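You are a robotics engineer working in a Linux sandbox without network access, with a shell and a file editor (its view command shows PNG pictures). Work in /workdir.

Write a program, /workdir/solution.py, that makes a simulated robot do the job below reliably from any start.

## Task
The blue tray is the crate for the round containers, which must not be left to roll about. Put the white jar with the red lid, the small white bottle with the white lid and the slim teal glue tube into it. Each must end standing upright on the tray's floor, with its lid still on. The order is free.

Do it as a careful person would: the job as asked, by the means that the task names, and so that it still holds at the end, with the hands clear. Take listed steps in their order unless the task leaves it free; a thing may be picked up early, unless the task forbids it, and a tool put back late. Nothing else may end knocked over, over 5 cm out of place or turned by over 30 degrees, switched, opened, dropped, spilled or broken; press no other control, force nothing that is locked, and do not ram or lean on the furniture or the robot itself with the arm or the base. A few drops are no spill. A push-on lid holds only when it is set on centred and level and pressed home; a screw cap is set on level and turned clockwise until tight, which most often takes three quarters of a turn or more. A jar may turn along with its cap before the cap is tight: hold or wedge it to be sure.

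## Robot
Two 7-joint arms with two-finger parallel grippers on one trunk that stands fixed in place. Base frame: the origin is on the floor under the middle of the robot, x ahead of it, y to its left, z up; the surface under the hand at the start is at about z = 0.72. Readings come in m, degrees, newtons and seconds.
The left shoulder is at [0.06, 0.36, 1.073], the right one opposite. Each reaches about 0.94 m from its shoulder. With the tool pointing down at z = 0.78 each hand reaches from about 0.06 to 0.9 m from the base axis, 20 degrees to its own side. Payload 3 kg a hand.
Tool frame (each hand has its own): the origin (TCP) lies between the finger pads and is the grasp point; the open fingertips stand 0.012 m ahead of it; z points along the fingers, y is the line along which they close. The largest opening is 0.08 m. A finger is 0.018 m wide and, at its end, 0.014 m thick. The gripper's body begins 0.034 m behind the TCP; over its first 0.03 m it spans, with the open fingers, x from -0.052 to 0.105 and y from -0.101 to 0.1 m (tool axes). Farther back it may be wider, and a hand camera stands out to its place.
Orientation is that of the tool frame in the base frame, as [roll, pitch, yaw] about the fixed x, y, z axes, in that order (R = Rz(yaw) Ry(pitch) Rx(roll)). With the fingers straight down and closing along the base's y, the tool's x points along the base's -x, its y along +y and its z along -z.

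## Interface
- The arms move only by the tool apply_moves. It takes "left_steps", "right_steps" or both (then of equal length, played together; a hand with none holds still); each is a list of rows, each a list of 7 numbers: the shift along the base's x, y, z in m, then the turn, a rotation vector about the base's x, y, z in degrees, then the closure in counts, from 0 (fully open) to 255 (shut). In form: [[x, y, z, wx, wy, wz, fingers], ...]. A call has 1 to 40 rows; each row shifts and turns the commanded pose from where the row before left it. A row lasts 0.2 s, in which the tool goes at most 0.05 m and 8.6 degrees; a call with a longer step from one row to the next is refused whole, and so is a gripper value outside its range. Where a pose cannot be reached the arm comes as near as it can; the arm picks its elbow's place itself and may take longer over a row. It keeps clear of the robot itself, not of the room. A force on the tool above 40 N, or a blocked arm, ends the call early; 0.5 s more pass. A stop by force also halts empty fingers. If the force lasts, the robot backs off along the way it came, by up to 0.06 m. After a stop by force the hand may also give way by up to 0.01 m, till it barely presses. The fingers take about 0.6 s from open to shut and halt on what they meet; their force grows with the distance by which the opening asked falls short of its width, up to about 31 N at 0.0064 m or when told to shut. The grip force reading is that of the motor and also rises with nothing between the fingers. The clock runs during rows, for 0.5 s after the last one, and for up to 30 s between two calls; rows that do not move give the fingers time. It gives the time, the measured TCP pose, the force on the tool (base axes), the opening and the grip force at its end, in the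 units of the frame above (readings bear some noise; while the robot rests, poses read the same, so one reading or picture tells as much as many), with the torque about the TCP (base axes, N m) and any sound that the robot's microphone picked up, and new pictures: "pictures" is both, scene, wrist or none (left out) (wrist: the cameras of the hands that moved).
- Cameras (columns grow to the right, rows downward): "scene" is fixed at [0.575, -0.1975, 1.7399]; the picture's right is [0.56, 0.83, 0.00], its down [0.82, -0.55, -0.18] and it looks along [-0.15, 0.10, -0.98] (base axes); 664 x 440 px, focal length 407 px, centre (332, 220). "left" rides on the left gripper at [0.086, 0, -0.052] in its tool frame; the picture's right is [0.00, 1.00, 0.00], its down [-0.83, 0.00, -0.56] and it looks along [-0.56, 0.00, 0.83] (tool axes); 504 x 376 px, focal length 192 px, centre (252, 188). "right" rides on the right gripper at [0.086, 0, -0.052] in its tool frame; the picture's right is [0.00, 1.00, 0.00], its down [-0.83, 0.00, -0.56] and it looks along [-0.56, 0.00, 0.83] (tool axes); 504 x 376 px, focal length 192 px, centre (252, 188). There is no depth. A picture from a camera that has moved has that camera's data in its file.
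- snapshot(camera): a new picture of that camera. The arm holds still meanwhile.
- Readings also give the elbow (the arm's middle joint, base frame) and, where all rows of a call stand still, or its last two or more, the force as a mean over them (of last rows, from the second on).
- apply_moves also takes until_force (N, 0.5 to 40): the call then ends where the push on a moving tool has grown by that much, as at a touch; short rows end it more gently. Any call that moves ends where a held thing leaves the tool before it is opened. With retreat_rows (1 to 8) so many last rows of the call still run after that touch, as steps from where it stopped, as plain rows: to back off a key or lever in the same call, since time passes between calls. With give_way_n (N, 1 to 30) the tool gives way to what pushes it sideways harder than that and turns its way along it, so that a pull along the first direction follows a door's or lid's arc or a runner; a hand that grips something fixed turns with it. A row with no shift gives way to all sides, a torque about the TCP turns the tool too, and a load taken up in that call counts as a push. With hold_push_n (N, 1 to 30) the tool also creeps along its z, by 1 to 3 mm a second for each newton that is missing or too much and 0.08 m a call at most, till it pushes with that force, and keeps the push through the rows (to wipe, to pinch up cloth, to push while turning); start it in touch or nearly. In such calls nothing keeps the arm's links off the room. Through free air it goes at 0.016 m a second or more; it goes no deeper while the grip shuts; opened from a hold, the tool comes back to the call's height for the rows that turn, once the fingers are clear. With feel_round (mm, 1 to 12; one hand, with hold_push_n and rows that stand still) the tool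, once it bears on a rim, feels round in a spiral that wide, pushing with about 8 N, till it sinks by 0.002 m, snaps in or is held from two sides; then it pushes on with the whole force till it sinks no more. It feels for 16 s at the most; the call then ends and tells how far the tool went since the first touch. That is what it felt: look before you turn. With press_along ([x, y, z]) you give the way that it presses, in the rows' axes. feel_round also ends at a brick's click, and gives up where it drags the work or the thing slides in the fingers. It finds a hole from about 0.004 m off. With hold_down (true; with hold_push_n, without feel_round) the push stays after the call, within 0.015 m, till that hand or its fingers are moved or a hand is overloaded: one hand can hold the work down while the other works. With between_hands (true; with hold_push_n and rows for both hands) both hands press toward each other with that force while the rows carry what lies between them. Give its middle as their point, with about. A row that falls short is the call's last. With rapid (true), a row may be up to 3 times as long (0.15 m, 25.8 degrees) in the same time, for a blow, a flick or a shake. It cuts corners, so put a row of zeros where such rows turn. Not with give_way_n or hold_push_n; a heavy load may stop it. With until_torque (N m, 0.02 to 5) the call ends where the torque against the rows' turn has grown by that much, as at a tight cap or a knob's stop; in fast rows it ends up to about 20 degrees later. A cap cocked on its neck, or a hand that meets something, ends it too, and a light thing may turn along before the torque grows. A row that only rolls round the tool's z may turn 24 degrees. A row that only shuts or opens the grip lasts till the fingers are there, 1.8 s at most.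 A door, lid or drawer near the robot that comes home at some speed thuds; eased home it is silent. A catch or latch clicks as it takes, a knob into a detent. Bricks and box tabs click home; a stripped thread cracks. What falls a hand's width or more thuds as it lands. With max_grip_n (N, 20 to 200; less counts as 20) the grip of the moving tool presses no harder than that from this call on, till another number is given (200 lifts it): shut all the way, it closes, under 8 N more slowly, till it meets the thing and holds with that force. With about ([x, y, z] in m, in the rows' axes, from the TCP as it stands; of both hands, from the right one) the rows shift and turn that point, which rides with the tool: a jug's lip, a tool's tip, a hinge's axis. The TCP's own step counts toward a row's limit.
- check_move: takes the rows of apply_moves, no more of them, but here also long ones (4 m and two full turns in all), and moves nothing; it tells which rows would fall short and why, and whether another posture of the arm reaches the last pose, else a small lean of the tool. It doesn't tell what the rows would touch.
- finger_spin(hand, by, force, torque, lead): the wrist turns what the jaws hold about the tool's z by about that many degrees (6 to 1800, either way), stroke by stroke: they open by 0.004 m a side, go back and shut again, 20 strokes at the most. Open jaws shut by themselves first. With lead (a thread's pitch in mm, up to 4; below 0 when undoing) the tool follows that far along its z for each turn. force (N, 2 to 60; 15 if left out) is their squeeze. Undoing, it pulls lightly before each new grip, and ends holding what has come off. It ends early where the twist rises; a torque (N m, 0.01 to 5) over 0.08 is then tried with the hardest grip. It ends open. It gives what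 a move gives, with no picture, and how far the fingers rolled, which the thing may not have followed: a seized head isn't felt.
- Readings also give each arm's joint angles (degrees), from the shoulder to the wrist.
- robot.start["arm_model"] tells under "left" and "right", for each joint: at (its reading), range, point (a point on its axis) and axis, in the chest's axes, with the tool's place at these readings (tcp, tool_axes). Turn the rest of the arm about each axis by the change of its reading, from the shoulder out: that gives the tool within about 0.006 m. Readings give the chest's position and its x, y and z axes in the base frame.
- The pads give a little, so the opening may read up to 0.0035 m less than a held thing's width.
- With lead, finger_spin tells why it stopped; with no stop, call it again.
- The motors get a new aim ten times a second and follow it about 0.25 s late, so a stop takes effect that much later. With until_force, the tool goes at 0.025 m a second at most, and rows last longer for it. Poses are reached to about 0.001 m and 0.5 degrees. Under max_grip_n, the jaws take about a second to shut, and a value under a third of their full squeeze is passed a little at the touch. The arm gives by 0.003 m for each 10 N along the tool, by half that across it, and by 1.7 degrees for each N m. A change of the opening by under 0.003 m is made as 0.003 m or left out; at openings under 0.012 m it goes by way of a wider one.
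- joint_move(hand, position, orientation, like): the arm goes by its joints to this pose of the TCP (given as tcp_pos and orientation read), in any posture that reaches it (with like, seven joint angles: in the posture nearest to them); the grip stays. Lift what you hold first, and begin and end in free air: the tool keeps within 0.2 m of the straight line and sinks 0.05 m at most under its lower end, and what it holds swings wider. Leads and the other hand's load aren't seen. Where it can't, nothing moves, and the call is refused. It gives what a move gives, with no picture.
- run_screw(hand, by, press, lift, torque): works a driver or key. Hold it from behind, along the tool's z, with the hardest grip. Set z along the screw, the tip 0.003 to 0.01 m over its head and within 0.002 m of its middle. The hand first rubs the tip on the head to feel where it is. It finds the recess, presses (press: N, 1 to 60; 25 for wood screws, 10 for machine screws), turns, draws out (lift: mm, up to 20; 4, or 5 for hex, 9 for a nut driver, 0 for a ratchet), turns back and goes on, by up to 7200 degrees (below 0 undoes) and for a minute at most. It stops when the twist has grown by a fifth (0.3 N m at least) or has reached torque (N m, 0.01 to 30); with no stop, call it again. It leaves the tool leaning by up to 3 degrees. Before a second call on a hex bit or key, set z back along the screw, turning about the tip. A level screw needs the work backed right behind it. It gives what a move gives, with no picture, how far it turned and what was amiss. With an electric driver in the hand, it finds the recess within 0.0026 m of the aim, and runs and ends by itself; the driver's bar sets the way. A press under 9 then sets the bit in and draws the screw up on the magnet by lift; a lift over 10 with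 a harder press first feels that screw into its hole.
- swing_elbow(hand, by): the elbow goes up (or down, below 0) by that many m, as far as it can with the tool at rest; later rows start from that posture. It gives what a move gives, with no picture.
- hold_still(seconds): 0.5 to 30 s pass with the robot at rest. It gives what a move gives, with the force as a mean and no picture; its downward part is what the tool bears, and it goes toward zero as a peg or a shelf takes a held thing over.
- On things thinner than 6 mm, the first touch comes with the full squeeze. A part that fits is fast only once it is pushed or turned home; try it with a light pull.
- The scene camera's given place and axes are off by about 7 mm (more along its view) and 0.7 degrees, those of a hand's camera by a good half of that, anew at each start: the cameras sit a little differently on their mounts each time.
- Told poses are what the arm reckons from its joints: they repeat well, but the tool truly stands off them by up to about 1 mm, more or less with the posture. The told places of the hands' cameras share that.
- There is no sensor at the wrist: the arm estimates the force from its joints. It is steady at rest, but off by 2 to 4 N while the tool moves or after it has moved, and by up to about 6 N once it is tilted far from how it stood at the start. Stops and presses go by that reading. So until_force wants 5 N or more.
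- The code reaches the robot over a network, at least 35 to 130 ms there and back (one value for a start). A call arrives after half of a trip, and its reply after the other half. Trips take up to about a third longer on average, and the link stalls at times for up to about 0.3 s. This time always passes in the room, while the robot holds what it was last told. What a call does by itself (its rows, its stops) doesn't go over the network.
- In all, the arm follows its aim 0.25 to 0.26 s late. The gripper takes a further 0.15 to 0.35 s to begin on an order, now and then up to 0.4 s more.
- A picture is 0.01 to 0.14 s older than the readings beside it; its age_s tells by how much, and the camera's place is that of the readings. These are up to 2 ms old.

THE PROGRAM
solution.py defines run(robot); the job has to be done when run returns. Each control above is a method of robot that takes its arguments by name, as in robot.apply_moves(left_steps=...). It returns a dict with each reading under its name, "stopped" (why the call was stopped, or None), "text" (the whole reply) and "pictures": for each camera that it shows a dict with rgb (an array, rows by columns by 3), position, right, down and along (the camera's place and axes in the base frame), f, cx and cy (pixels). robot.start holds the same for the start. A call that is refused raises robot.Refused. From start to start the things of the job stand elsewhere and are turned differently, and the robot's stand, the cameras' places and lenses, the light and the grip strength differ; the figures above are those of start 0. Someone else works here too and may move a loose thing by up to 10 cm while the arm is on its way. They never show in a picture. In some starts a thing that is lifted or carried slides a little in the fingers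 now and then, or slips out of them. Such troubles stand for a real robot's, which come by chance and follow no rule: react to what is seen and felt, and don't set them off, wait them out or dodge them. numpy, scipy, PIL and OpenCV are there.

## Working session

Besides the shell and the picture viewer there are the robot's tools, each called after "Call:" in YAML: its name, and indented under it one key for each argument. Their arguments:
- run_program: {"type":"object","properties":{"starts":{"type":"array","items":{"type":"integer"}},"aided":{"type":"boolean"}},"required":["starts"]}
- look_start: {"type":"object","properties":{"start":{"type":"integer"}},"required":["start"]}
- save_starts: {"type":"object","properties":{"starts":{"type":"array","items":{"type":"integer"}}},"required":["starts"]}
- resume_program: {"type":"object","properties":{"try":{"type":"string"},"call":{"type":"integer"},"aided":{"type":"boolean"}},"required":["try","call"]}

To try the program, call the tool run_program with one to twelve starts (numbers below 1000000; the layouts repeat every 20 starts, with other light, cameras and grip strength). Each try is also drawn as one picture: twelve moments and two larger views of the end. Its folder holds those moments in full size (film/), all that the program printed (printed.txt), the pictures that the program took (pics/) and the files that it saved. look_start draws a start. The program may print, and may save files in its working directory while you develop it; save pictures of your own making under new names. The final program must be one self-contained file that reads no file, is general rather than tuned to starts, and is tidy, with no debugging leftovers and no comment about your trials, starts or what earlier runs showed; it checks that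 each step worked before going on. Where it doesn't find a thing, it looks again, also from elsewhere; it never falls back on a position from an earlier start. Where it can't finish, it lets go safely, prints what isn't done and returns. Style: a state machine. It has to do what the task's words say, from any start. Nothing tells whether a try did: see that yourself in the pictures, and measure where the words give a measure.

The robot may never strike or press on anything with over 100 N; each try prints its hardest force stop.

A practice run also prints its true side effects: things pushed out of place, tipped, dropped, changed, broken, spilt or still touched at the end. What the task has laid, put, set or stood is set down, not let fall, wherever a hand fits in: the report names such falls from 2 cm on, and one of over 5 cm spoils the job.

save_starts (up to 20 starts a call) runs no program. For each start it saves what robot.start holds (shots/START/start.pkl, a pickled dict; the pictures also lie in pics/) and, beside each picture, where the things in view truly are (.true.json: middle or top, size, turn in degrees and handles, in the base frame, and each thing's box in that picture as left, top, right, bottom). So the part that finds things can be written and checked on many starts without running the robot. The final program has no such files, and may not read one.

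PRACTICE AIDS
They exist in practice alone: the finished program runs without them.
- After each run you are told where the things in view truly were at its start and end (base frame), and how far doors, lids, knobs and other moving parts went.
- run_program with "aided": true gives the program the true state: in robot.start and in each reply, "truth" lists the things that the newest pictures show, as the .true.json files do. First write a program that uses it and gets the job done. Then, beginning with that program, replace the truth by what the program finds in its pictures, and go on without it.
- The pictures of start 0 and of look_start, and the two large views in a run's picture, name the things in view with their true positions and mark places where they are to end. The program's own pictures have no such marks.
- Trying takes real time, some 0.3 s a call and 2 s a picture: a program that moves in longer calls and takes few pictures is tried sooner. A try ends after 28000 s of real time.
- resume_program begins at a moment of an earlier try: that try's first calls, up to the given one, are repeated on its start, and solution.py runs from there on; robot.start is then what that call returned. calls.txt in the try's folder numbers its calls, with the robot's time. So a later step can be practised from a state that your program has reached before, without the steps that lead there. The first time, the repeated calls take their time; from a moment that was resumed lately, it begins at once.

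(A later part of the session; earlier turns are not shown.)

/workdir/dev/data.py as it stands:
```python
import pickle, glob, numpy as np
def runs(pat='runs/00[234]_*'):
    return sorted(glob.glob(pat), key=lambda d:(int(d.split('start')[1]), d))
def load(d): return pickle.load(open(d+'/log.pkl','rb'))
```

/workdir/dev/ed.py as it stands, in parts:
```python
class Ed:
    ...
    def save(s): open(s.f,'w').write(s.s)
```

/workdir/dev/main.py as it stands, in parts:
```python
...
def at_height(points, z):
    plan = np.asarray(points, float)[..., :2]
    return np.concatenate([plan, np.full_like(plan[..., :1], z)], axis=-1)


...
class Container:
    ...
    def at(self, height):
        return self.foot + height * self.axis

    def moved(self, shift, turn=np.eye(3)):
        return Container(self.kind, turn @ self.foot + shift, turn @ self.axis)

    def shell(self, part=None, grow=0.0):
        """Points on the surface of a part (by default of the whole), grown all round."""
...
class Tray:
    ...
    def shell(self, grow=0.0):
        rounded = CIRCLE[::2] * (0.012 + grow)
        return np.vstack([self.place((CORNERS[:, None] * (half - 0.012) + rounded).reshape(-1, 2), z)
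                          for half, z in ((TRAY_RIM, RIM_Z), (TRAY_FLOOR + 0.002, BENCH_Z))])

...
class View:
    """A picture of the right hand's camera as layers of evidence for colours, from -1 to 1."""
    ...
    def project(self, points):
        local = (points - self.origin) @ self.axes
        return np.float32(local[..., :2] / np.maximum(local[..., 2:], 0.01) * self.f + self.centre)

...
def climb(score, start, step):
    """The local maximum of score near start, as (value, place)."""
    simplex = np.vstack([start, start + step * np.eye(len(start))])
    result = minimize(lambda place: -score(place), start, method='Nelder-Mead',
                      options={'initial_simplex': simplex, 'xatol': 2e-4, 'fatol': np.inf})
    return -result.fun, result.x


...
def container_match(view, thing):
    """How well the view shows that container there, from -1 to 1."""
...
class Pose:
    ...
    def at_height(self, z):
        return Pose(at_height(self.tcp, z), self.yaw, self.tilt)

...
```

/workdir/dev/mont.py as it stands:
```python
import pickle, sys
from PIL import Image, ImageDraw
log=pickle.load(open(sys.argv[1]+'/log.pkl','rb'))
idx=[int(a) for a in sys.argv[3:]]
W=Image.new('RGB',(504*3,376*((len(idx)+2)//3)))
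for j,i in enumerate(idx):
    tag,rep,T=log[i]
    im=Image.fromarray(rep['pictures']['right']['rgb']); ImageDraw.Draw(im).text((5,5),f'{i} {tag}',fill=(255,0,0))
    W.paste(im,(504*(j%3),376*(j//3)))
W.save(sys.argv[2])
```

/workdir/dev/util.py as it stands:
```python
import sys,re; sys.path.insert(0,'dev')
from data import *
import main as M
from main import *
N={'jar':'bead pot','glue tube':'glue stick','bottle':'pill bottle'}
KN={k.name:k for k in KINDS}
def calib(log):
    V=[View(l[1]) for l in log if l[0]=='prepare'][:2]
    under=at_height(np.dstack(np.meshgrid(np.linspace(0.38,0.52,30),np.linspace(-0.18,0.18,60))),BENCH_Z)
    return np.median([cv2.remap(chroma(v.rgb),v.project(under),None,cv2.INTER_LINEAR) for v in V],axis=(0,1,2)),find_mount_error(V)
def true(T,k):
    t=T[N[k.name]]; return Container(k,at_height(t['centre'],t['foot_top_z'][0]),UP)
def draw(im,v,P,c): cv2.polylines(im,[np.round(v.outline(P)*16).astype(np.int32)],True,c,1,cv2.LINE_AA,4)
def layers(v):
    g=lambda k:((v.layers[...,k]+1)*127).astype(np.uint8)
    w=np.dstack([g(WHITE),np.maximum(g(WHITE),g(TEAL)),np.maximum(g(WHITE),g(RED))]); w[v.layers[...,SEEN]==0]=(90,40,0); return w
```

Call:
run_program:
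  starts: [40,41,42,43,44,45]
  aided: true

```text
start 40: the program ran to its end; ended at 433 s after 300 calls; force stops 0; side effects: pill bottle tipped; glue stick bin4 tipped; glue stick bin4 on the floor; pill bottle was dropped, not set down; glue stick bin4 was dropped, not set down; picture: runs/009_start40/film.png
truly, at the start (base frame, m): bead pot middle [0.431, 0.087, 0.754], turned -90.0 degrees; sorting tray top [0.621, -0.219, 0.724], turned -68.0 degrees; pill bottle middle [0.431, -0.063, 0.745], turned -90.0 degrees; glue stick middle [0.302, -0.222, 0.768], turned 74.0 degrees; bead pot lid middle [0.431, 0.087, 0.785], turned -90.0 degrees; clip box middle [0.605, 0.178, 0.733], turned -10.0 degrees; pill bottle lid middle [0.431, -0.063, 0.767], turned -90.0 degrees; kitchen scale tare button middle [0.614, -0.02, 0.739], slid to -0.0 (shut 0.0, open 0.002); long toy block middle [0.63, 0.26, 0.735], turned -65.0 degrees; kitchen scale middle [0.7, 0.035, 0.729], turned -90.0 degrees; sorting tray middle [0.621, -0.219, 0.74], turned -68.0 degrees; checker board middle [0.775, 0.25, 0.725], turned -86.0 degrees
truly, at the end (base frame, m): bead pot middle [0.671, -0.206, 0.758], turned -166.0 degrees; sorting tray top [0.621, -0.219, 0.724], turned -68.0 degrees; pill bottle middle [0.46, -0.111, 0.738], turned -155.0 degrees; pill bottle lid middle [0.473, -0.129, 0.736], turned -155.0 degrees; bead pot lid middle [0.671, -0.206, 0.789], turned -166.0 degrees; sorting tray middle [0.621, -0.219, 0.74], turned -68.0 degrees
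truly, parts that move: kitchen scale tare button slides from 0 (shut) to 2 (open) mm: -0 at the start, -0 to -0 on the way, -0 at the end; console power switch turns from -22 (shut) to 22 (open) degrees: -22 at the start, -22 to -22 on the way, -22 at the end; CLR button slides from 0 (shut) to 2 (open) mm: -0 at the start, -0 to -0 on the way, -0 at the end; CAL button slides from 0 (shut) to 2 (open) mm: -0 at the start, -0 to -0 on the way, -0 at the end; SCAN button slides from 0 (shut) to 2 (open) mm: -0 at the start, -0 to -0 on the way, -0 at the end
carry was interrupted: the jar has left the fingers
carry was interrupted: the bottle has left the fingers
carry was interrupted: the glue tube has left the fingers
Not done: the glue tube was not seen standing in the tray.
Not done: the bottle was not seen standing in the tray.

start 41: the program ran to its end; ended at 508 s after 331 calls; force stops 0; side effects: pill bottle tipped; picture: runs/009_start41/film.png
truly, at the start (base frame, m): bead pot middle [0.381, 0.087, 0.754], turned -90.0 degrees; sorting tray top [0.625, -0.203, 0.724], turned -99.0 degrees; pill bottle middle [0.381, -0.063, 0.745], turned -90.0 degrees; glue stick middle [0.447, -0.004, 0.768], turned -18.0 degrees; bead pot lid middle [0.381, 0.087, 0.785], turned -90.0 degrees; clip box middle [0.555, 0.178, 0.733], turned -10.0 degrees; kitchen scale tare button middle [0.564, -0.02, 0.739], slid to -0.0 (shut 0.0, open 0.002); kitchen scale middle [0.65, 0.035, 0.729], turned -90.0 degrees; long toy block middle [0.58, 0.26, 0.735], turned -65.0 degrees; pill bottle lid middle [0.381, -0.063, 0.767], turned -90.0 degrees; sorting tray middle [0.625, -0.203, 0.74], turned -99.0 degrees; checker board middle [0.725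, 0.25, 0.725], turned -86.0 degrees; CAL button middle [0.872, 0.13, 0.771], slid to -0.0 (shut 0.0, open 0.002); CLR button middle [0.872, 0.08, 0.771], slid to -0.0 (shut 0.0, open 0.002); SCAN button middle [0.872, 0.18, 0.771], slid to -0.0 (shut 0.0, open 0.002); console power switch middle [0.881, 0.005, 0.792], turned to -22.0 degrees (shut -22.0, open 22.0)
truly, at the end (base frame, m): bead pot middle [0.676, -0.21, 0.758], turned -143.0 degrees; sorting tray top [0.625, -0.203, 0.724], turned -99.0 degrees; pill bottle middle [0.317, -0.231, 0.738], turned -158.0 degrees; glue stick middle [0.569, -0.2, 0.772], turned -27.0 degrees; pill bottle lid middle [0.309, -0.21, 0.736], turned -158.0 degrees; bead pot lid middle [0.676, -0.21, 0.789], turned -143.0 degrees; sorting tray middle [0.625, -0.203, 0.74], turned -99.0 degrees; kitchen scale tare button middle [0.564, -0.02, 0.739], slid to -0.0 (shut 0.0, open 0.002)
truly, parts that move: kitchen scale tare button slides from 0 (shut) to 2 (open) mm: -0 at the start, -0 to -0 on the way, -0 at the end; CAL button slides from 0 (shut) to 2 (open) mm: -0 at the start, -0 to -0 on the way, -0 at the end; CLR button slides from 0 (shut) to 2 (open) mm: -0 at the start, -0 to -0 on the way, -0 at the end; SCAN button slides from 0 (shut) to 2 (open) mm: -0 at the start, -0 to -0 on the way, -0 at the end; console power switch turns from -22 (shut) to 22 (open) degrees: -22 at the start, -22 to -22 on the way, -22 at the end
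carry was interrupted: the jar has left the fingers
carry was interrupted: the bottle has left the fingers
grasp was interrupted: the bottle is not between the fingers
carry was interrupted: the glue tube has left the fingers
Not done: the bottle was not seen standing in the tray.

start 42: the program ran to its end; ended at 1043 s after 694 calls; force stops 0; side effects: pill bottle tipped; glue stick bin4 tipped; bead pot tipped; pill bottle was dropped, not set down; glue stick bin4 was dropped, not set down; pill bottle was let fall 5 cm into its place; picture: runs/009_start42/film.png
truly, at the start (base frame, m): bead pot middle [0.481, 0.187, 0.754], turned -90.0 degrees; sorting tray top [0.67, -0.123, 0.724], turned -164.0 degrees; pill bottle middle [0.481, 0.037, 0.745], turned -90.0 degrees; glue stick middle [0.538, 0.068, 0.768], turned -43.0 degrees; bead pot lid middle [0.481, 0.187, 0.785], turned -90.0 degrees; kitchen scale tare button middle [0.664, 0.08, 0.739], slid to -0.0 (shut 0.0, open 0.002); clip box middle [0.655, 0.278, 0.733], turned -10.0 degrees; pill bottle lid middle [0.481, 0.037, 0.767], turned -90.0 degrees; kitchen scale middle [0.75, 0.135, 0.729], turned -90.0 degrees; long toy block middle [0.68, 0.36, 0.735], turned -65.0 degrees; checker board middle [0.825, 0.35, 0.725], turned -86.0 degrees; sorting tray middle [0.67, -0.123, 0.74], turned -164.0 degrees; CLR button middle [0.972, 0.18, 0.771], slid to -0.0 (shut 0.0, open 0.002); CAL button middle [0.972, 0.23, 0.771], slid to -0.0 (shut 0.0, open 0.002); console power switch middle [0.981, 0.105, 0.792], turned to -22.0 degrees (shut -22.0, open 22.0); SCAN button middle [0.972, 0.28, 0.771], slid to -0.0 (shut 0.0, open 0.002)
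truly, at the end (base frame, m): 
truly, parts that move: kitchen scale tare button slides from 0 (shut) to 2 (open) mm: -0 at the start, -0 to -0 on the way, -0 at the end; CLR button slides from 0 (shut) to 2 (open) mm: -0 at the start, -0 to -0 on the way, -0 at the end; CAL button slides from 0 (shut) to 2 (open) mm: -0 at the start, -0 to -0 on the way, -0 at the end; console power switch turns from -22 (shut) to 22 (open) degrees: -22 at the start, -22 to -22 on the way, -22 at the end; SCAN button slides from 0 (shut) to 2 (open) mm: -0 at the start, -0 to -0 on the way, -0 at the end
carry was interrupted: the jar has left the fingers
carry was interrupted: the glue tube has left the fingers
grasp was interrupted: the hand met something on the way down
grasp was interrupted: the hand met something on the way down
grasp was interrupted: the hand met something on the way down
grasp was interrupted: the hand met something on the way down
grasp was interrupted: the hand met something on the way down
grasp was interrupted: the hand met something on the way down
grasp was interrupted: the hand met something on the way down
grasp was interrupted: the hand met something on the way down
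grasp was interrupted: the hand met something on the way down
grasp was interrupted: the bottle is not between the fingers
carry was interrupted: the bottle has left the fingers
Not done: the jar was not seen standing in the tray.
Not done: the glue tube was not seen standing in the tray.
Not done: the bottle was not seen standing in the tray.

start 43: the program ran to its end; ended at 608 s after 386 calls; force stops 0; side effects: pill bottle tipped; bead pot was dropped, not set down; pill bottle was dropped, not set down; picture: runs/009_start43/film.png
truly, at the start (base frame, m): bead pot middle [0.481, 0.087, 0.754], turned -90.0 degrees; sorting tray top [0.805, -0.244, 0.724], turned -88.0 degrees; pill bottle middle [0.481, -0.063, 0.745], turned -90.0 degrees; glue stick middle [0.577, -0.118, 0.768], turned -13.0 degrees; bead pot lid middle [0.481, 0.087, 0.785], turned -90.0 degrees; clip box middle [0.655, 0.178, 0.733], turned -10.0 degrees; pill bottle lid middle [0.481, -0.063, 0.767], turned -90.0 degrees; kitchen scale tare button middle [0.664, -0.02, 0.739], slid to -0.0 (shut 0.0, open 0.002); long toy block middle [0.68, 0.26, 0.735], turned -65.0 degrees; kitchen scale middle [0.75, 0.035, 0.729], turned -90.0 degrees; checker board middle [0.825, 0.25, 0.725], turned -86.0 degrees
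truly, at the end (base frame, m): bead pot middle [0.826, -0.245, 0.758], turned 32.0 degrees; sorting tray top [0.805, -0.244, 0.724], turned -88.0 degrees; pill bottle middle [0.611, -0.052, 0.738], turned 62.0 degrees; glue stick middle [0.737, -0.227, 0.772], turned -126.0 degrees; pill bottle lid middle [0.588, -0.051, 0.736], turned 62.0 degrees
truly, parts that move: kitchen scale tare button slides from 0 (shut) to 2 (open) mm: -0 at the start, -0 to -0 on the way, -0 at the end; CLR button slides from 0 (shut) to 2 (open) mm: -0 at the start, -0 to -0 on the way, -0 at the end; CAL button slides from 0 (shut) to 2 (open) mm: -0 at the start, -0 to -0 on the way, -0 at the end; console power switch turns from -22 (shut) to 22 (open) degrees: -22 at the start, -22 to -22 on the way, -22 at the end; SCAN button slides from 0 (shut) to 2 (open) mm: -0 at the start, -0 to -0 on the way, -0 at the end
carry was interrupted: the jar has left the fingers
carry was interrupted: the bottle has left the fingers
carry was interrupted: the glue tube has left the fingers
lift was interrupted: stopped in row 4 (right hand): the held thing left the tool; the commanded pose is now the measured one
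lift was interrupted: stopped in row 4 (right hand): the held thing left the tool; the commanded pose is now the measured one
set_down was interrupted: the container touched down at the wrong height
Not done: the bottle was not seen standing in the tray.

start 44: the program ran to its end; ended at 633 s after 375 calls; force stops 0; side effects: pill bottle tipped; glue stick bin4 tipped; bead pot tipped; pill bottle was dropped, not set down; glue stick bin4 was dropped, not set down; bead pot was dropped, not set down; picture: runs/009_start44/film.png
truly, at the start (base frame, m): bead pot middle [0.431, 0.137, 0.754], turned -90.0 degrees; sorting tray top [0.591, -0.176, 0.724], turned 170.0 degrees; pill bottle middle [0.431, -0.013, 0.745], turned -90.0 degrees; glue stick middle [0.405, 0.033, 0.768], turned -85.0 degrees; clip box middle [0.605, 0.228, 0.733], turned -10.0 degrees; bead pot lid middle [0.431, 0.137, 0.785], turned -90.0 degrees; long toy block middle [0.63, 0.31, 0.735], turned -65.0 degrees; kitchen scale tare button middle [0.614, 0.03, 0.739], slid to -0.0 (shut 0.0, open 0.002); kitchen scale middle [0.7, 0.085, 0.729], turned -90.0 degrees; sorting tray middle [0.591, -0.176, 0.74], turned 170.0 degrees; checker board middle [0.775, 0.3, 0.725], turned -86.0 degrees; pill bottle lid middle [0.431, -0.013, 0.767], turned -90.0 degrees; SCAN button middle [0.922, 0.23, 0.771], slid to -0.0 (shut 0.0, open 0.002); CAL button middle [0.922, 0.18, 0.771], slid to -0.0 (shut 0.0, open 0.002); camera console plug middle [0.943, -0.185, 0.786], turned -90.0 degrees; CLR button middle [0.922, 0.13, 0.771], slid to -0.0 (shut 0.0, open 0.002)
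truly, at the end (base frame, m): bead pot middle [0.493, 0.174, 0.75], turned -41.0 degrees; sorting tray top [0.591, -0.176, 0.724], turned 170.0 degrees; pill bottle middle [0.572, -0.032, 0.738], turned -86.0 degrees; glue stick middle [0.167, 0.084, 0.058], turned -113.0 degrees; sorting tray middle [0.591, -0.176, 0.74], turned 170.0 degrees; pill bottle lid middle [0.549, -0.03, 0.736], turned -86.0 degrees
truly, parts that move: kitchen scale tare button slides from 0 (shut) to 2 (open) mm: -0 at the start, -0 to -0 on the way, -0 at the end; SCAN button slides from 0 (shut) to 2 (open) mm: -0 at the start, -0 to -0 on the way, -0 at the end; CAL button slides from 0 (shut) to 2 (open) mm: -0 at the start, -0 to -0 on the way, -0 at the end; CLR button slides from 0 (shut) to 2 (open) mm: -0 at the start, -0 to -0 on the way, -0 at the end; console power switch turns from -22 (shut) to 22 (open) degrees: -22 at the start, -22 to -22 on the way, -22 at the end
carry was interrupted: the glue tube has left the fingers
carry was interrupted: the bottle has left the fingers
carry was interrupted: the jar has left the fingers
Not done: the jar was not seen standing in the tray.
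Not done: the glue tube was not seen standing in the tray.
Not done: the bottle was not seen standing in the tray.

start 45: the program ran to its end; ended at 286 s after 168 calls; force stops 0; side effects: pill bottle tipped; glue stick bin4 tipped; bead pot tipped; pill bottle was dropped, not set down; bead pot was dropped, not set down; glue stick bin4 was dropped, not set down; picture: runs/009_start45/film.png
truly, at the start (base frame, m): bead pot middle [0.431, 0.137, 0.754], turned -90.0 degrees; sorting tray top [0.786, -0.153, 0.724], turned 175.0 degrees; pill bottle middle [0.431, -0.013, 0.745], turned -90.0 degrees; glue stick middle [0.348, -0.135, 0.768], turned 120.0 degrees; bead pot lid middle [0.431, 0.137, 0.785], turned -90.0 degrees; pill bottle lid middle [0.431, -0.013, 0.767], turned -90.0 degrees; clip box middle [0.605, 0.228, 0.733], turned -10.0 degrees; kitchen scale tare button middle [0.614, 0.03, 0.739], slid to -0.0 (shut 0.0, open 0.002); kitchen scale middle [0.7, 0.085, 0.729], turned -90.0 degrees; long toy block middle [0.63, 0.31, 0.735], turned -65.0 degrees; checker board middle [0.775, 0.3, 0.725], turned -86.0 degrees
truly, at the end (base frame, m): bead pot middle [0.302, 0.209, 0.757], turned -153.0 degrees; sorting tray top [0.786, -0.153, 0.724], turned 175.0 degrees; pill bottle middle [0.732, -0.229, 0.742], turned -12.0 degrees
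truly, parts that move: kitchen scale tare button slides from 0 (shut) to 2 (open) mm: -0 at the start, -0 to -0 on the way, -0 at the end; console power switch turns from -22 (shut) to 22 (open) degrees: -22 at the start, -22 to -22 on the way, -22 at the end; CLR button slides from 0 (shut) to 2 (open) mm: -0 at the start, -0 to -0 on the way, -0 at the end; CAL button slides from 0 (shut) to 2 (open) mm: -0 at the start, -0 to -0 on the way, -0 at the end; SCAN button slides from 0 (shut) to 2 (open) mm: -0 at the start, -0 to -0 on the way, -0 at the end
carry was interrupted: the bottle has left the fingers
carry was interrupted: the jar has left the fingers
carry was interrupted: the glue tube has left the fingers
Not done: the jar was not seen standing in the tray.
Not done: the glue tube was not seen standing in the tray.
Not done: the bottle was not seen standing in the tray.
```

```bash
cd /workdir && cat > dev/brief.py <<'EOF'
import sys,re
# condensed story of a try: states with truth at each PLAN
for d in sys.argv[1:]:
    print('==',d); T=None; seq=[]; last=None; n=None; seen={}
    for l in open(d+'/out.txt'):
        m=re.search(r'#(\d+)',l)
        if m: n=m[1]
        if 'truth' in l: T={a:(c,t) for a,c,t in eval(l.split('truth')[1])}
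        m=re.match(r'\s+contain (.*?) (-?[\d.]+) \(array\((\[.*?\])\), array\((\[.*?\])\)',l)
        if m and float(m[2])>seen.get(m[1],(0,))[0]: seen[m[1]]=(float(m[2]),[round(x,2) for x in eval(m[3])[:2]],'up' if eval(m[4])[2]>.9 else round(__import__('math').degrees(__import__('math').atan2(*eval(m[4])[1::-1]))))
        if l[0].isupper():
            s=l.split()[0]
            if s in('PLAN','FINISH') and seq and seq[-1].startswith('SURV'):
                print('  ',' '.join(seq)); seq=[]
                print('   #%s'%n,' '.join(f'{a}{c}{"/%d"%t if t else ""}' for a,(c,t) in T.items() if a!='sort'),'| seen',' '.join(f'{k[:3]}{v}' for k,v in seen.items()).replace(' ',''))
            if s=='SURVEY': seen={}
            seq.append(s[:4]+(':'+l.split()[1][:3].lower()+'#%s'%n if s=='APPROACH' else ''))
        if '!!' in l: seq.append('!!'+l.strip()[3:40])
    print('  ',' '.join(seq))
EOF
python dev/brief.py runs/009_start40 runs/009_start41 runs/009_start45 | cut -c1-260
```

```text
== runs/009_start40
   PREP SURV
   #6 bead[0.431, 0.087, 0.754] glue[0.302, -0.222, 0.768] pill[0.431, -0.063, 0.745] | seen bot(0.67,[0.43,-0.06],'up')jar(0.76,[0.43,0.09],'up')glu(0.71,[0.3,-0.22],'up')
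   PLAN APPR:jar#6 GRAS LIFT !!staged drop jar 0 CARR !!the jar has left the fingers RECO SURV
   #15 bead[0.34, 0.08, 0.75]/97 glue[0.302, -0.222, 0.768] pill[0.431, -0.063, 0.745] | seen bot(0.7,[0.43,-0.06],'up')jar(0.7,[0.37,0.08],180)glu(0.71,[0.3,-0.22],'up')
   PLAN APPR:jar#15 GRAS LIFT CARR SET_ RELE SURV
   #24 bead[0.551, 0.1, 0.754] glue[0.302, -0.222, 0.768] pill[0.431, -0.063, 0.745] | seen glu(0.7,[0.3,-0.22],'up')bot(0.67,[0.43,-0.06],'up')jar(0.66,[0.55,0.1],'up')
   PLAN APPR:bot#24 GRAS LIFT !!staged drop bottle 0 CARR !!the bottle has left the fingers RECO SURV
   #33 bead[0.551, 0.1, 0.754] glue[0.302, -0.222, 0.768] pill[0.46, -0.111, 0.738]/95 | seen glu(0.71,[0.3,-0.22],'up')bot(0.75,[0.47,-0.13],119)jar(0.66,[0.55,0.1],'up')
   PLAN APPR:bot#33 PLAN APPR:jar#35 GRAS LIFT CARR SET_ RELE SURV
   #44 bead[0.671, -0.206, 0.758] glue[0.302, -0.222, 0.768] pill[0.46, -0.111, 0.738]/95 | seen jar(0.86,[0.67,-0.21],'up')glu(0.7,[0.3,-0.22],'up')bot(0.74,[0.47,-0.13],118)
   PLAN APPR:bot#44 SURV
   #49 bead[0.671, -0.206, 0.758] glue[0.302, -0.222, 0.768] pill[0.46, -0.111, 0.738]/95 | seen jar(0.85,[0.67,-0.2],'up')glu(0.7,[0.3,-0.22],'up')bot(0.72,[0.47,-0.13],117)
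   PLAN APPR:bot#49 SURV
   #54 bead[0.671, -0.206, 0.758] glue[0.302, -0.222, 0.768] pill[0.46, -0.111, 0.738]/95 | seen jar(0.85,[0.67,-0.2],'up')glu(0.7,[0.3,-0.22],'up')bot(0.71,[0.47,-0.13],118)
   PLAN APPR:bot#54 SURV
   #59 bead[0.671, -0.206, 0.758] glue[0.302, -0.222, 0.768] pill[0.46, -0.111, 0.738]/95 | seen jar(0.85,[0.67,-0.2],'up')glu(0.71,[0.3,-0.22],'up')bot(0.7,[0.47,-0.13],117)
   PLAN APPR:bot#59 SURV
   #64 bead[0.671, -0.206, 0.758] glue[0.302, -0.222, 0.768] pill[0.46, -0.111, 0.738]/95 | seen jar(0.86,[0.67,-0.2],'up')bot(0.71,[0.47,-0.13],117)glu(0.71,[0.3,-0.22],'up')
   PLAN APPR:bot#64 SURV
   #69 bead[0.671, -0.206, 0.758] glue[0.302, -0.222, 0.768] pill[0.46, -0.111, 0.738]/95 | seen jar(0.86,[0.67,-0.2],'up')bot(0.69,[0.47,-0.13],118)glu(0.7,[0.3,-0.22],'up')
   PLAN APPR:bot#69 SURV
   #74 bead[0.671, -0.206, 0.758] glue[0.302, -0.222, 0.768] pill[0.46, -0.111, 0.738]/95 | seen jar(0.85,[0.67,-0.2],'up')bot(0.69,[0.47,-0.13],118)glu(0.7,[0.3,-0.22],'up')
   PLAN APPR:bot#74 SURV
   #79 bead[0.671, -0.206, 0.758] glue[0.302, -0.222, 0.768] pill[0.46, -0.111, 0.738]/95 | seen jar(0.86,[0.67,-0.2],'up')glu(0.69,[0.3,-0.22],'up')bot(0.71,[0.47,-0.13],117)
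   PLAN APPR:bot#79 SURV
   #84 bead[0.671, -0.206, 0.758] glue[0.302, -0.222, 0.768] pill[0.46, -0.111, 0.738]/95 | seen jar(0.85,[0.67,-0.2],'up')glu(0.69,[0.3,-0.22],'up')bot(0.69,[0.47,-0.13],118)
   PLAN APPR:glu#84 GRAS LIFT !!staged drop glue tube 0 CARR !!the glue tube has left the fingers RECO SURV
   #100 bead[0.671, -0.206, 0.758] glue[0.592, -0.222, 0.013]/90 pill[0.46, -0.111, 0.738]/95 | seen jar(0.86,[0.67,-0.2],'up')glu(0.19,[0.91,-0.3],-122)bot(0.7,[0.47,-0.13],118)
   PLAN FINI
== runs/009_start41
   PREP SURV
   #6 bead[0.381, 0.087, 0.754] glue[0.447, -0.004, 0.768] pill[0.381, -0.063, 0.745] | seen glu(0.73,[0.45,-0.0],'up')bot(0.69,[0.38,-0.06],'up')jar(0.78,[0.38,0.09],'up')
   PLAN APPR:jar#6 GRAS LIFT !!staged drop jar 0 CARR !!the jar has left the fingers RECO SURV
   #15 bead[0.296, 0.069, 0.75]/97 glue[0.447, -0.004, 0.768] pill[0.381, -0.063, 0.745] | seen glu(0.75,[0.45,-0.0],'up')bot(0.7,[0.38,-0.06],'up')jar(0.65,[0.32,0.09],-153)
   PLAN APPR:jar#15 GRAS LIFT CARR SET_ RELE SURV
   #25 bead[0.311, -0.265, 0.754] glue[0.447, -0.004, 0.768] pill[0.381, -0.063, 0.745] | seen glu(0.73,[0.45,-0.0],'up')bot(0.69,[0.38,-0.06],'up')jar(0.73,[0.31,-0.27],'up')
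   PLAN APPR:jar#25 GRAS LIFT CARR SET_ RELE SURV
   #34 bead[0.676, -0.21, 0.758] glue[0.447, -0.004, 0.768] pill[0.381, -0.063, 0.745] | seen jar(0.87,[0.67,-0.21],'up')glu(0.75,[0.45,-0.0],'up')bot(0.69,[0.38,-0.06],'up')
   PLAN APPR:bot#34 GRAS LIFT !!staged drop bottle 0 CARR !!the bottle has left the fingers RECO SURV
   #43 bead[0.676, -0.21, 0.758] glue[0.447, -0.004, 0.768] pill[0.334, -0.091, 0.738]/95 | seen jar(0.87,[0.67,-0.21],'up')glu(0.75,[0.45,-0.0],'up')bot(0.67,[0.35,-0.08],-144)
   PLAN APPR:bot#43 GRAS !!the bottle is not between the fingers RECO SURV
   #50 bead[0.676, -0.21, 0.758] glue[0.447, -0.004, 0.768] pill[0.334, -0.091, 0.738]/95 | seen jar(0.87,[0.67,-0.21],'up')glu(0.74,[0.44,-0.0],'up')bot(0.68,[0.35,-0.08],-144)
   PLAN APPR:bot#50 GRAS LIFT CARR SET_ RELE SURV
   #59 bead[0.676, -0.21, 0.758] glue[0.447, -0.004, 0.768] pill[0.317, -0.231, 0.738]/95 | seen jar(0.86,[0.67,-0.21],'up')glu(0.75,[0.45,-0.0],'up')bot(0.6,[0.3,-0.21],-70)
   PLAN APPR:bot#59 PLAN APPR:bot#61 SURV
   #66 bead[0.676, -0.21, 0.758] glue[0.447, -0.004, 0.768] pill[0.317, -0.231, 0.738]/95 | seen jar(0.86,[0.67,-0.21],'up')glu(0.74,[0.45,-0.0],'up')bot(0.63,[0.32,-0.26],110)
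   PLAN APPR:bot#66 SURV
   #71 bead[0.676, -0.21, 0.758] glue[0.447, -0.004, 0.768] pill[0.317, -0.231, 0.738]/95 | seen jar(0.87,[0.68,-0.21],'up')glu(0.74,[0.45,-0.0],'up')bot(0.62,[0.32,-0.26],111)
   PLAN APPR:bot#71 SURV
   #76 bead[0.676, -0.21, 0.758] glue[0.447, -0.004, 0.768] pill[0.317, -0.231, 0.738]/95 | seen jar(0.87,[0.68,-0.21],'up')glu(0.74,[0.45,-0.0],'up')bot(0.62,[0.32,-0.26],111)
   PLAN APPR:bot#76 SURV
   #81 bead[0.676, -0.21, 0.758] glue[0.447, -0.004, 0.768] pill[0.317, -0.231, 0.738]/95 | seen jar(0.87,[0.67,-0.21],'up')glu(0.75,[0.45,-0.0],'up')bot(0.63,[0.32,-0.26],110)
   PLAN APPR:bot#81 SURV
   #86 bead[0.676, -0.21, 0.758] glue[0.447, -0.004, 0.768] pill[0.317, -0.231, 0.738]/95 | seen jar(0.86,[0.67,-0.21],'up')glu(0.74,[0.45,-0.0],'up')bot(0.61,[0.3,-0.21],-70)
   PLAN APPR:bot#86 PLAN APPR:glu#88 GRAS LIFT !!staged drop glue tube 0 CARR !!the glue tube has left the fingers RECO SURV
   #97 bead[0.676, -0.21, 0.758] glue[0.431, -0.006, 0.768] pill[0.317, -0.231, 0.738]/95 | seen jar(0.87,[0.68,-0.21],'up')glu(0.75,[0.43,-0.0],'up')bot(0.63,[0.32,-0.25],111)
   PLAN APPR:glu#97 GRAS LIFT CARR SET_ RELE SURV
   #106 bead[0.676, -0.21, 0.758] glue[0.569, -0.2, 0.772] pill[0.317, -0.231, 0.738]/95 | seen jar(0.86,[0.68,-0.21],'up')glu(0.89,[0.57,-0.2],'up')bot(0.63,[0.32,-0.26],110)
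   PLAN FINI
== runs/009_start45
   PREP SURV
   #6 bead[0.431, 0.137, 0.754] glue[0.348, -0.135, 0.768] pill[0.431, -0.013, 0.745] | seen bot(0.72,[0.43,-0.01],'up')jar(0.77,[0.43,0.14],'up')glu(0.67,[0.34,-0.14],'up')
   PLAN APPR:bot#6 GRAS LIFT !!staged drop bottle 0 CARR !!the bottle has left the fingers RECO SURV
   #15 bead[0.431, 0.137, 0.754] glue[0.348, -0.135, 0.768] pill[0.484, 0.069, 0.748]/180 | seen bot(0.65,[0.49,0.07],'up')jar(0.77,[0.43,0.14],'up')glu(0.68,[0.34,-0.14],'up')
   PLAN APPR:jar#15 GRAS LIFT !!staged drop jar 0 CARR !!the jar has left the fingers RECO SURV
   #31 bead[0.302, 0.209, 0.757]/180 glue[0.348, -0.135, 0.768] pill[0.484, 0.069, 0.748]/180 | seen bot(0.65,[0.49,0.07],'up')jar(0.43,[0.67,0.33],-145)glu(0.65,[0.34,-0.14],'up')
   PLAN APPR:bot#31 GRAS LIFT CARR SET_ RELE SURV
   #47 bead[0.302, 0.209, 0.757]/180 glue[0.348, -0.135, 0.768] pill[0.732, -0.229, 0.742]/95 | seen bot(0.71,[0.72,-0.26],69)jar(0.43,[0.67,0.33],-145)glu(0.68,[0.34,-0.14],'up')
   PLAN APPR:glu#47 GRAS LIFT !!staged drop glue tube 0 CARR !!the glue tube has left the fingers RECO SURV
   #63 bead[0.302, 0.209, 0.757]/180 glue[0.075, -0.207, 0.058]/90 pill[0.732, -0.229, 0.742]/95 | seen bot(0.82,[0.73,-0.21],-103)jar(0.43,[0.67,0.34],-141)glu(0.17,[1.04,-0.32],171)
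   PLAN FINI
```

View /workdir/runs/009_start41/film.png

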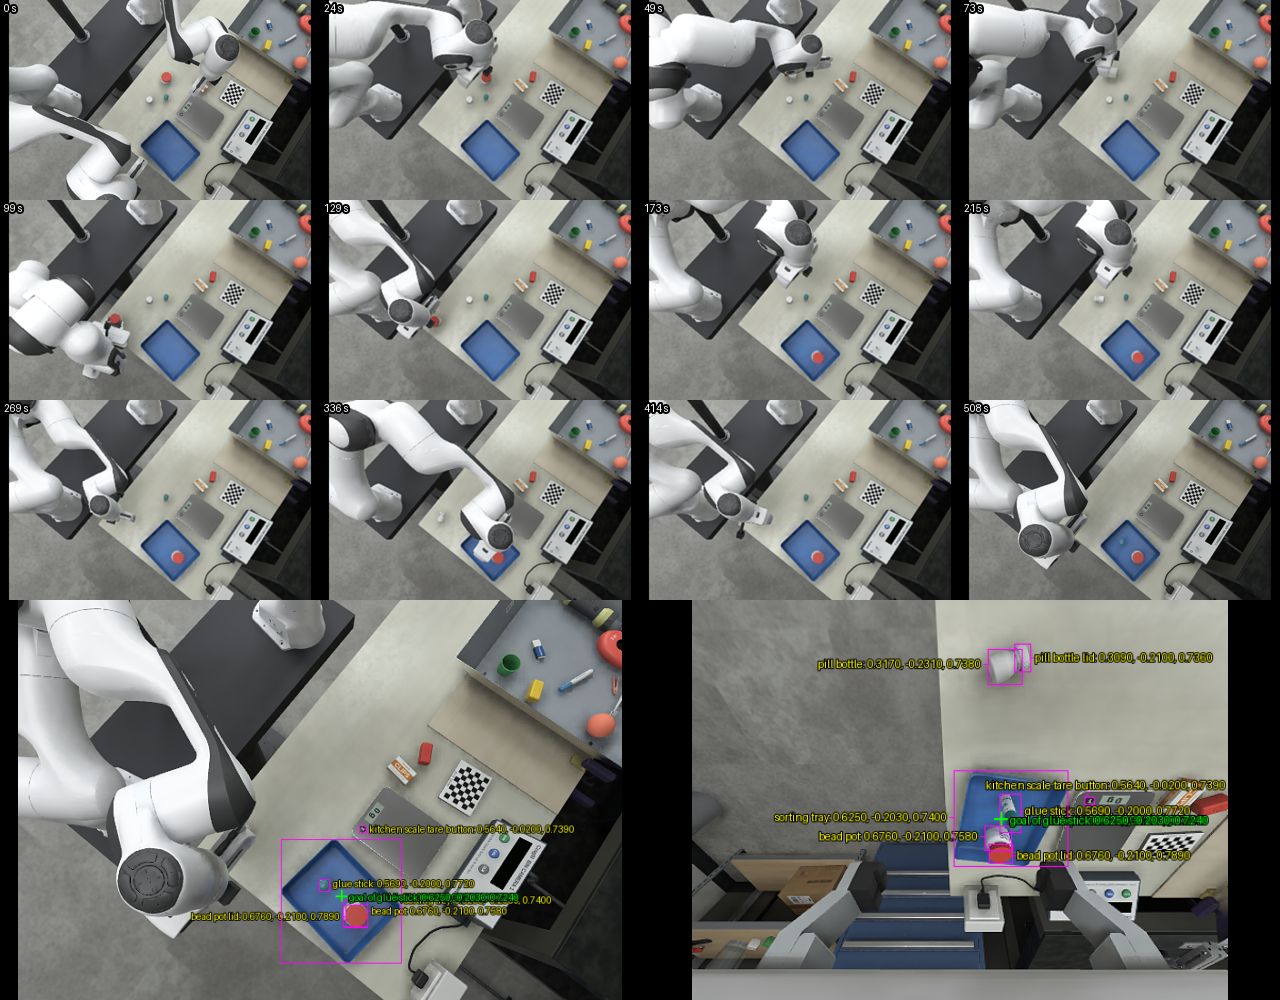

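```bash
cd /workdir && grep -A8 -E '#(34|35|45|50) ' runs/009_start40/out.txt | grep -v -E 'truth|apply [2-9]' | cut -c1-170 | head -30; python dev/mont.py runs/009_start40 dev/a.png 33 34 35 45; python dev/mont.py runs/009_start45 dev/b.png 31 32 33; python - <<'EOF'
from PIL import Image
a=Image.open('/workdir/dev/a.png'); b=Image.open('/workdir/dev/b.png')
a.paste(b.crop((504,0,1512,376)),(504,376)); a.save('/workdir/dev/a.png')
EOF
```

```text
    #34 apply 1 t 162.5 [0.458, -0.1042, 0.9087] [-179.9, -0.3, 118.7] gap 0.08 F [2.4, 2.3, -1.4]  
      contain bottle 0.65 (array([ 0.4467, -0.0892,  0.7385]), array([ 0.53, -0.85,  0.  ]))
    #35 apply 1 t 164.7 [0.4578, -0.1036, 0.8088] [-180.0, 0.1, 118.6] gap 0.08 F [0.7, -0.7, -2.9]  
      contain jar -1.0 None
      contain glue tube 0.15 (array([ 0.4553, -0.0963,  0.72  ]), array([0., 0., 1.]))
      contain bottle 0.55 (array([ 0.4551, -0.1017,  0.72  ]), array([0., 0., 1.]))
PLAN BOTTLE
      spots ['jar', 'glue tube', 'bottle'] 0.414 0.0215 [ 0.669 -0.205  0.724] -1
      spots ['jar', 'bottle', 'glue tube'] 0.311 0.0204 [ 0.669 -0.197  0.724] 0
      spots ['glue tube', 'jar', 'bottle'] 0.798 0.009 [ 0.663 -0.155  0.724] -1
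--
    #45 apply 1 t 215.9 [0.4581, -0.1042, 0.909] [-179.7, -0.1, 117.8] gap 0.08 F [0.2, -0.7, -1.7]  
      contain bottle 0.72 (array([ 0.6566, -0.2275,  0.7425]), array([0.05, 1.  , 0.  ]))
SURVEY BOTTLE
    #46 apply 1 t 220.3 [0.5776, -0.1681, 0.9597] [179.9, -0.3, 179.8] gap 0.08 F [1.5, 2.6, -2.0]  
--
    #50 apply 1 t 235.0 [0.4595, -0.1026, 0.9101] [-179.8, -0.2, 117.9] gap 0.08 F [2.1, 2.0, -3.2]  
      contain bottle 0.71 (array([ 0.6588, -0.2272,  0.7425]), array([-0.03,  1.  ,  0.  ]))
SURVEY BOTTLE
    #51 apply 1 t 239.2 [0.5788, -0.1678, 0.9596] [-179.8, -0.3, 179.6] gap 0.08 F [0.3, 2.0, -3.1]  
```

View /workdir/dev/a.png

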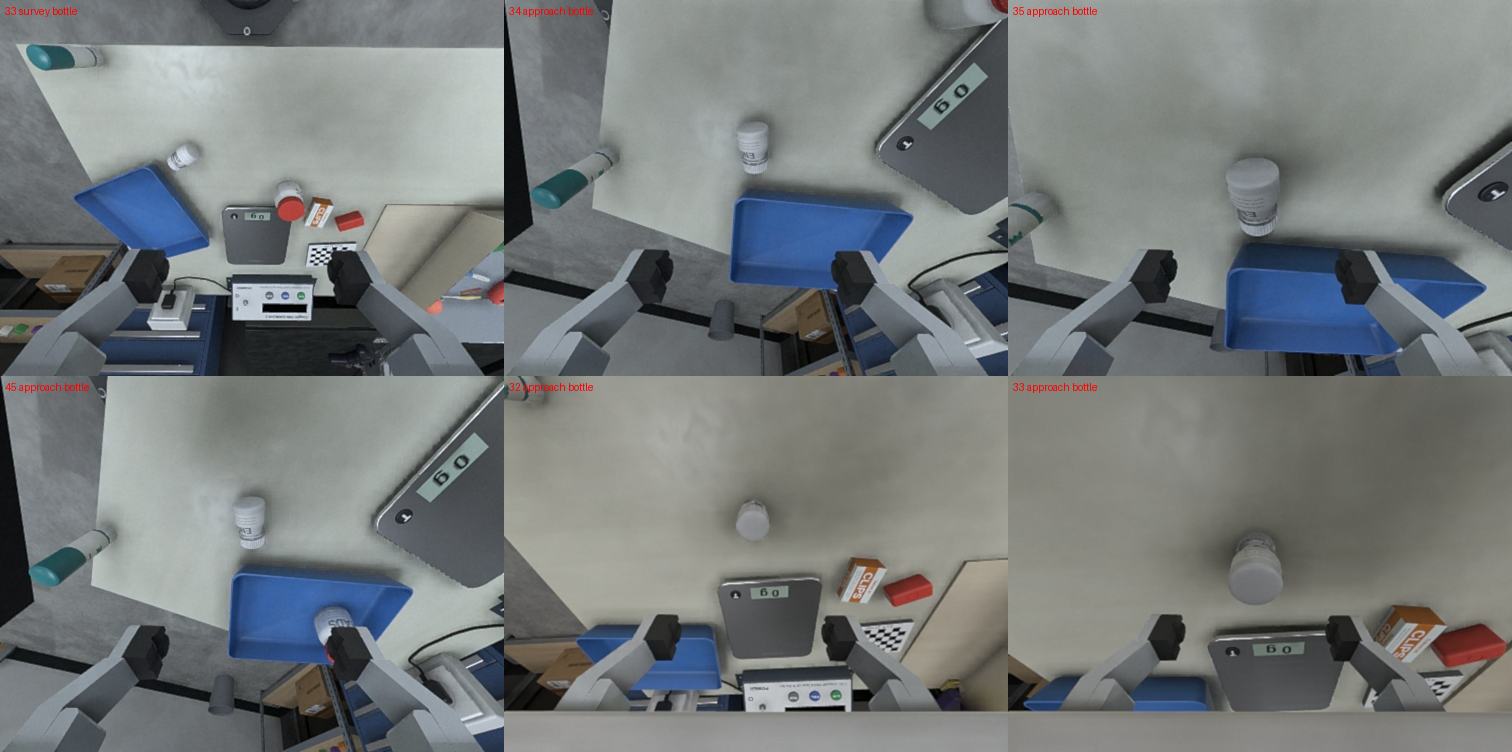

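```bash
cd /workdir && cat >> dev/util.py <<'EOF'
def true3(T,k):
    t=T[N[k.name]]
    if t['tilt']<3 or N[k.name]+' lid' not in T: return true(T,k)
    c=np.array(t['centre']); l=np.array(T[N[k.name]+' lid']['centre']); a=(l-c)/np.linalg.norm(l-c)
    z=np.cos(np.radians(t['tilt'])); a=np.append(a[:2]/(np.linalg.norm(a[:2])+1e-9)*np.sqrt(1-z*z),z)
    return Container(k,c-a*{'bottle':.025,'jar':.034}[k.name],a)
EOF
cat > dev/t6.py <<'EOF'
exec(open('dev/util.py').read())
import glob
A=[];B=[]
k=KN['bottle']
for d in sorted(sum([glob.glob(p) for p in sys.argv[1:]],[])):
    log=load(d); c=calib(log); last=None
    for i,(tag,rep,T) in enumerate(log):
        if tag=='approach bottle' and log[i-1][0]==tag and T['pill bottle']['tilt']>20:
            t=true3(T,k); V=[View(log[j][1],*c) for j in (i-1,i)]
            f=Container(k,t.at(k.height),-t.axis)
            if not abs(t.axis[2])>.9:
                a=-t.axis*[1,1,-1]; f=Container(k,t.middle-a*k.height/2,a)
            out=[]
            for x in (t,f):
                for vs in (V,V[:1],V[1:]):
                    m,s=climb(lambda s:np.mean([container_match(v,x.moved(at_height(s,0))) for v in vs]),np.zeros(2),.003); out.append(round(float(m),2))
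                    if vs is V: out.append((s*1000).round().tolist())
            print(d,i,T['pill bottle']['tilt'],out)
            if last is None or np.linalg.norm(t.foot-last)>.01:
                last=t.foot; v=V[1]; im=v.rgb[...,::-1].copy(); w=layers(v); draw(w,v,t.shell(),(0,200,255)); u,vv=np.int32(v.project(t.middle))
                A.append(cv2.resize(cv2.getRectSubPix(im,(120,120),(int(u),int(vv))),None,fx=2,fy=2)); B.append(cv2.resize(cv2.getRectSubPix(w,(120,120),(int(u),int(vv))),None,fx=2,fy=2))
cv2.imwrite('dev/a.png',np.vstack([np.hstack(A[:7]),np.hstack(B[:7])]))
EOF
python dev/t6.py 'runs/009*'
```

```text
runs/009_start40 35 95 [0.65, [-1.0, 1.0], 0.64, 0.68, 0.63, [-1.0, 2.0], 0.61, 0.65]
runs/009_start41 45 95 [0.82, [-0.0, 0.0], 0.85, 0.8, 0.76, [0.0, 1.0], 0.81, 0.73]
runs/009_start41 52 95 [0.82, [-0.0, 0.0], 0.85, 0.79, 0.76, [1.0, 1.0], 0.81, 0.73]
runs/009_start41 61 95 [0.6, [-1.0, 1.0], 0.69, 0.51, 0.57, [-0.0, -1.0], 0.65, 0.48]
runs/009_start41 62 95 [0.59, [0.0, 2.0], 0.51, 0.69, 0.57, [1.0, 1.0], 0.48, 0.67]
runs/009_start41 88 95 [0.6, [-1.0, 1.0], 0.67, 0.55, 0.57, [-0.0, -1.0], 0.63, 0.51]
runs/009_start42 158 94 [0.77, [-1.0, -1.0], 0.79, 0.76, 0.73, [0.0, -1.0], 0.76, 0.69]
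runs/009_start42 172 94 [0.78, [-0.0, -1.0], 0.8, 0.77, 0.73, [0.0, -1.0], 0.76, 0.7]
runs/009_start42 248 94 [0.64, [49.0, -6.0], 0.62, 0.66, 0.63, [50.0, -7.0], 0.63, 0.63]
runs/009_start42 249 94 [0.65, [49.0, -6.0], 0.66, 0.63, 0.63, [50.0, -7.0], 0.63, 0.64]
runs/009_start43 71 95 [0.74, [-2.0, 1.0], 0.72, 0.76, 0.71, [-2.0, 1.0], 0.68, 0.75]
runs/009_start43 78 94 [0.74, [-0.0, 1.0], 0.75, 0.73, 0.7, [1.0, 0.0], 0.72, 0.67]
runs/009_start43 79 94 [0.74, [0.0, 1.0], 0.73, 0.76, 0.7, [1.0, 0.0], 0.67, 0.73]
runs/009_start43 80 94 [0.74, [-0.0, 0.0], 0.76, 0.73, 0.7, [1.0, 0.0], 0.73, 0.68]
runs/009_start43 99 95 [0.69, [0.0, 1.0], 0.73, 0.65, 0.63, [-0.0, 1.0], 0.68, 0.58]
runs/009_start43 100 95 [0.65, [-1.0, 1.0], 0.65, 0.66, 0.62, [-0.0, -0.0], 0.58, 0.66]
runs/009_start43 106 95 [0.67, [0.0, 1.0], 0.7, 0.64, 0.61, [0.0, 1.0], 0.65, 0.58]
runs/009_start43 107 95 [0.65, [-1.0, 1.0], 0.64, 0.66, 0.62, [-0.0, 0.0], 0.58, 0.66]
runs/009_start45 33 180 [0.75, [-1.0, 0.0], 0.77, 0.74, 0.7, [1.0, 0.0], 0.72, 0.69]
```

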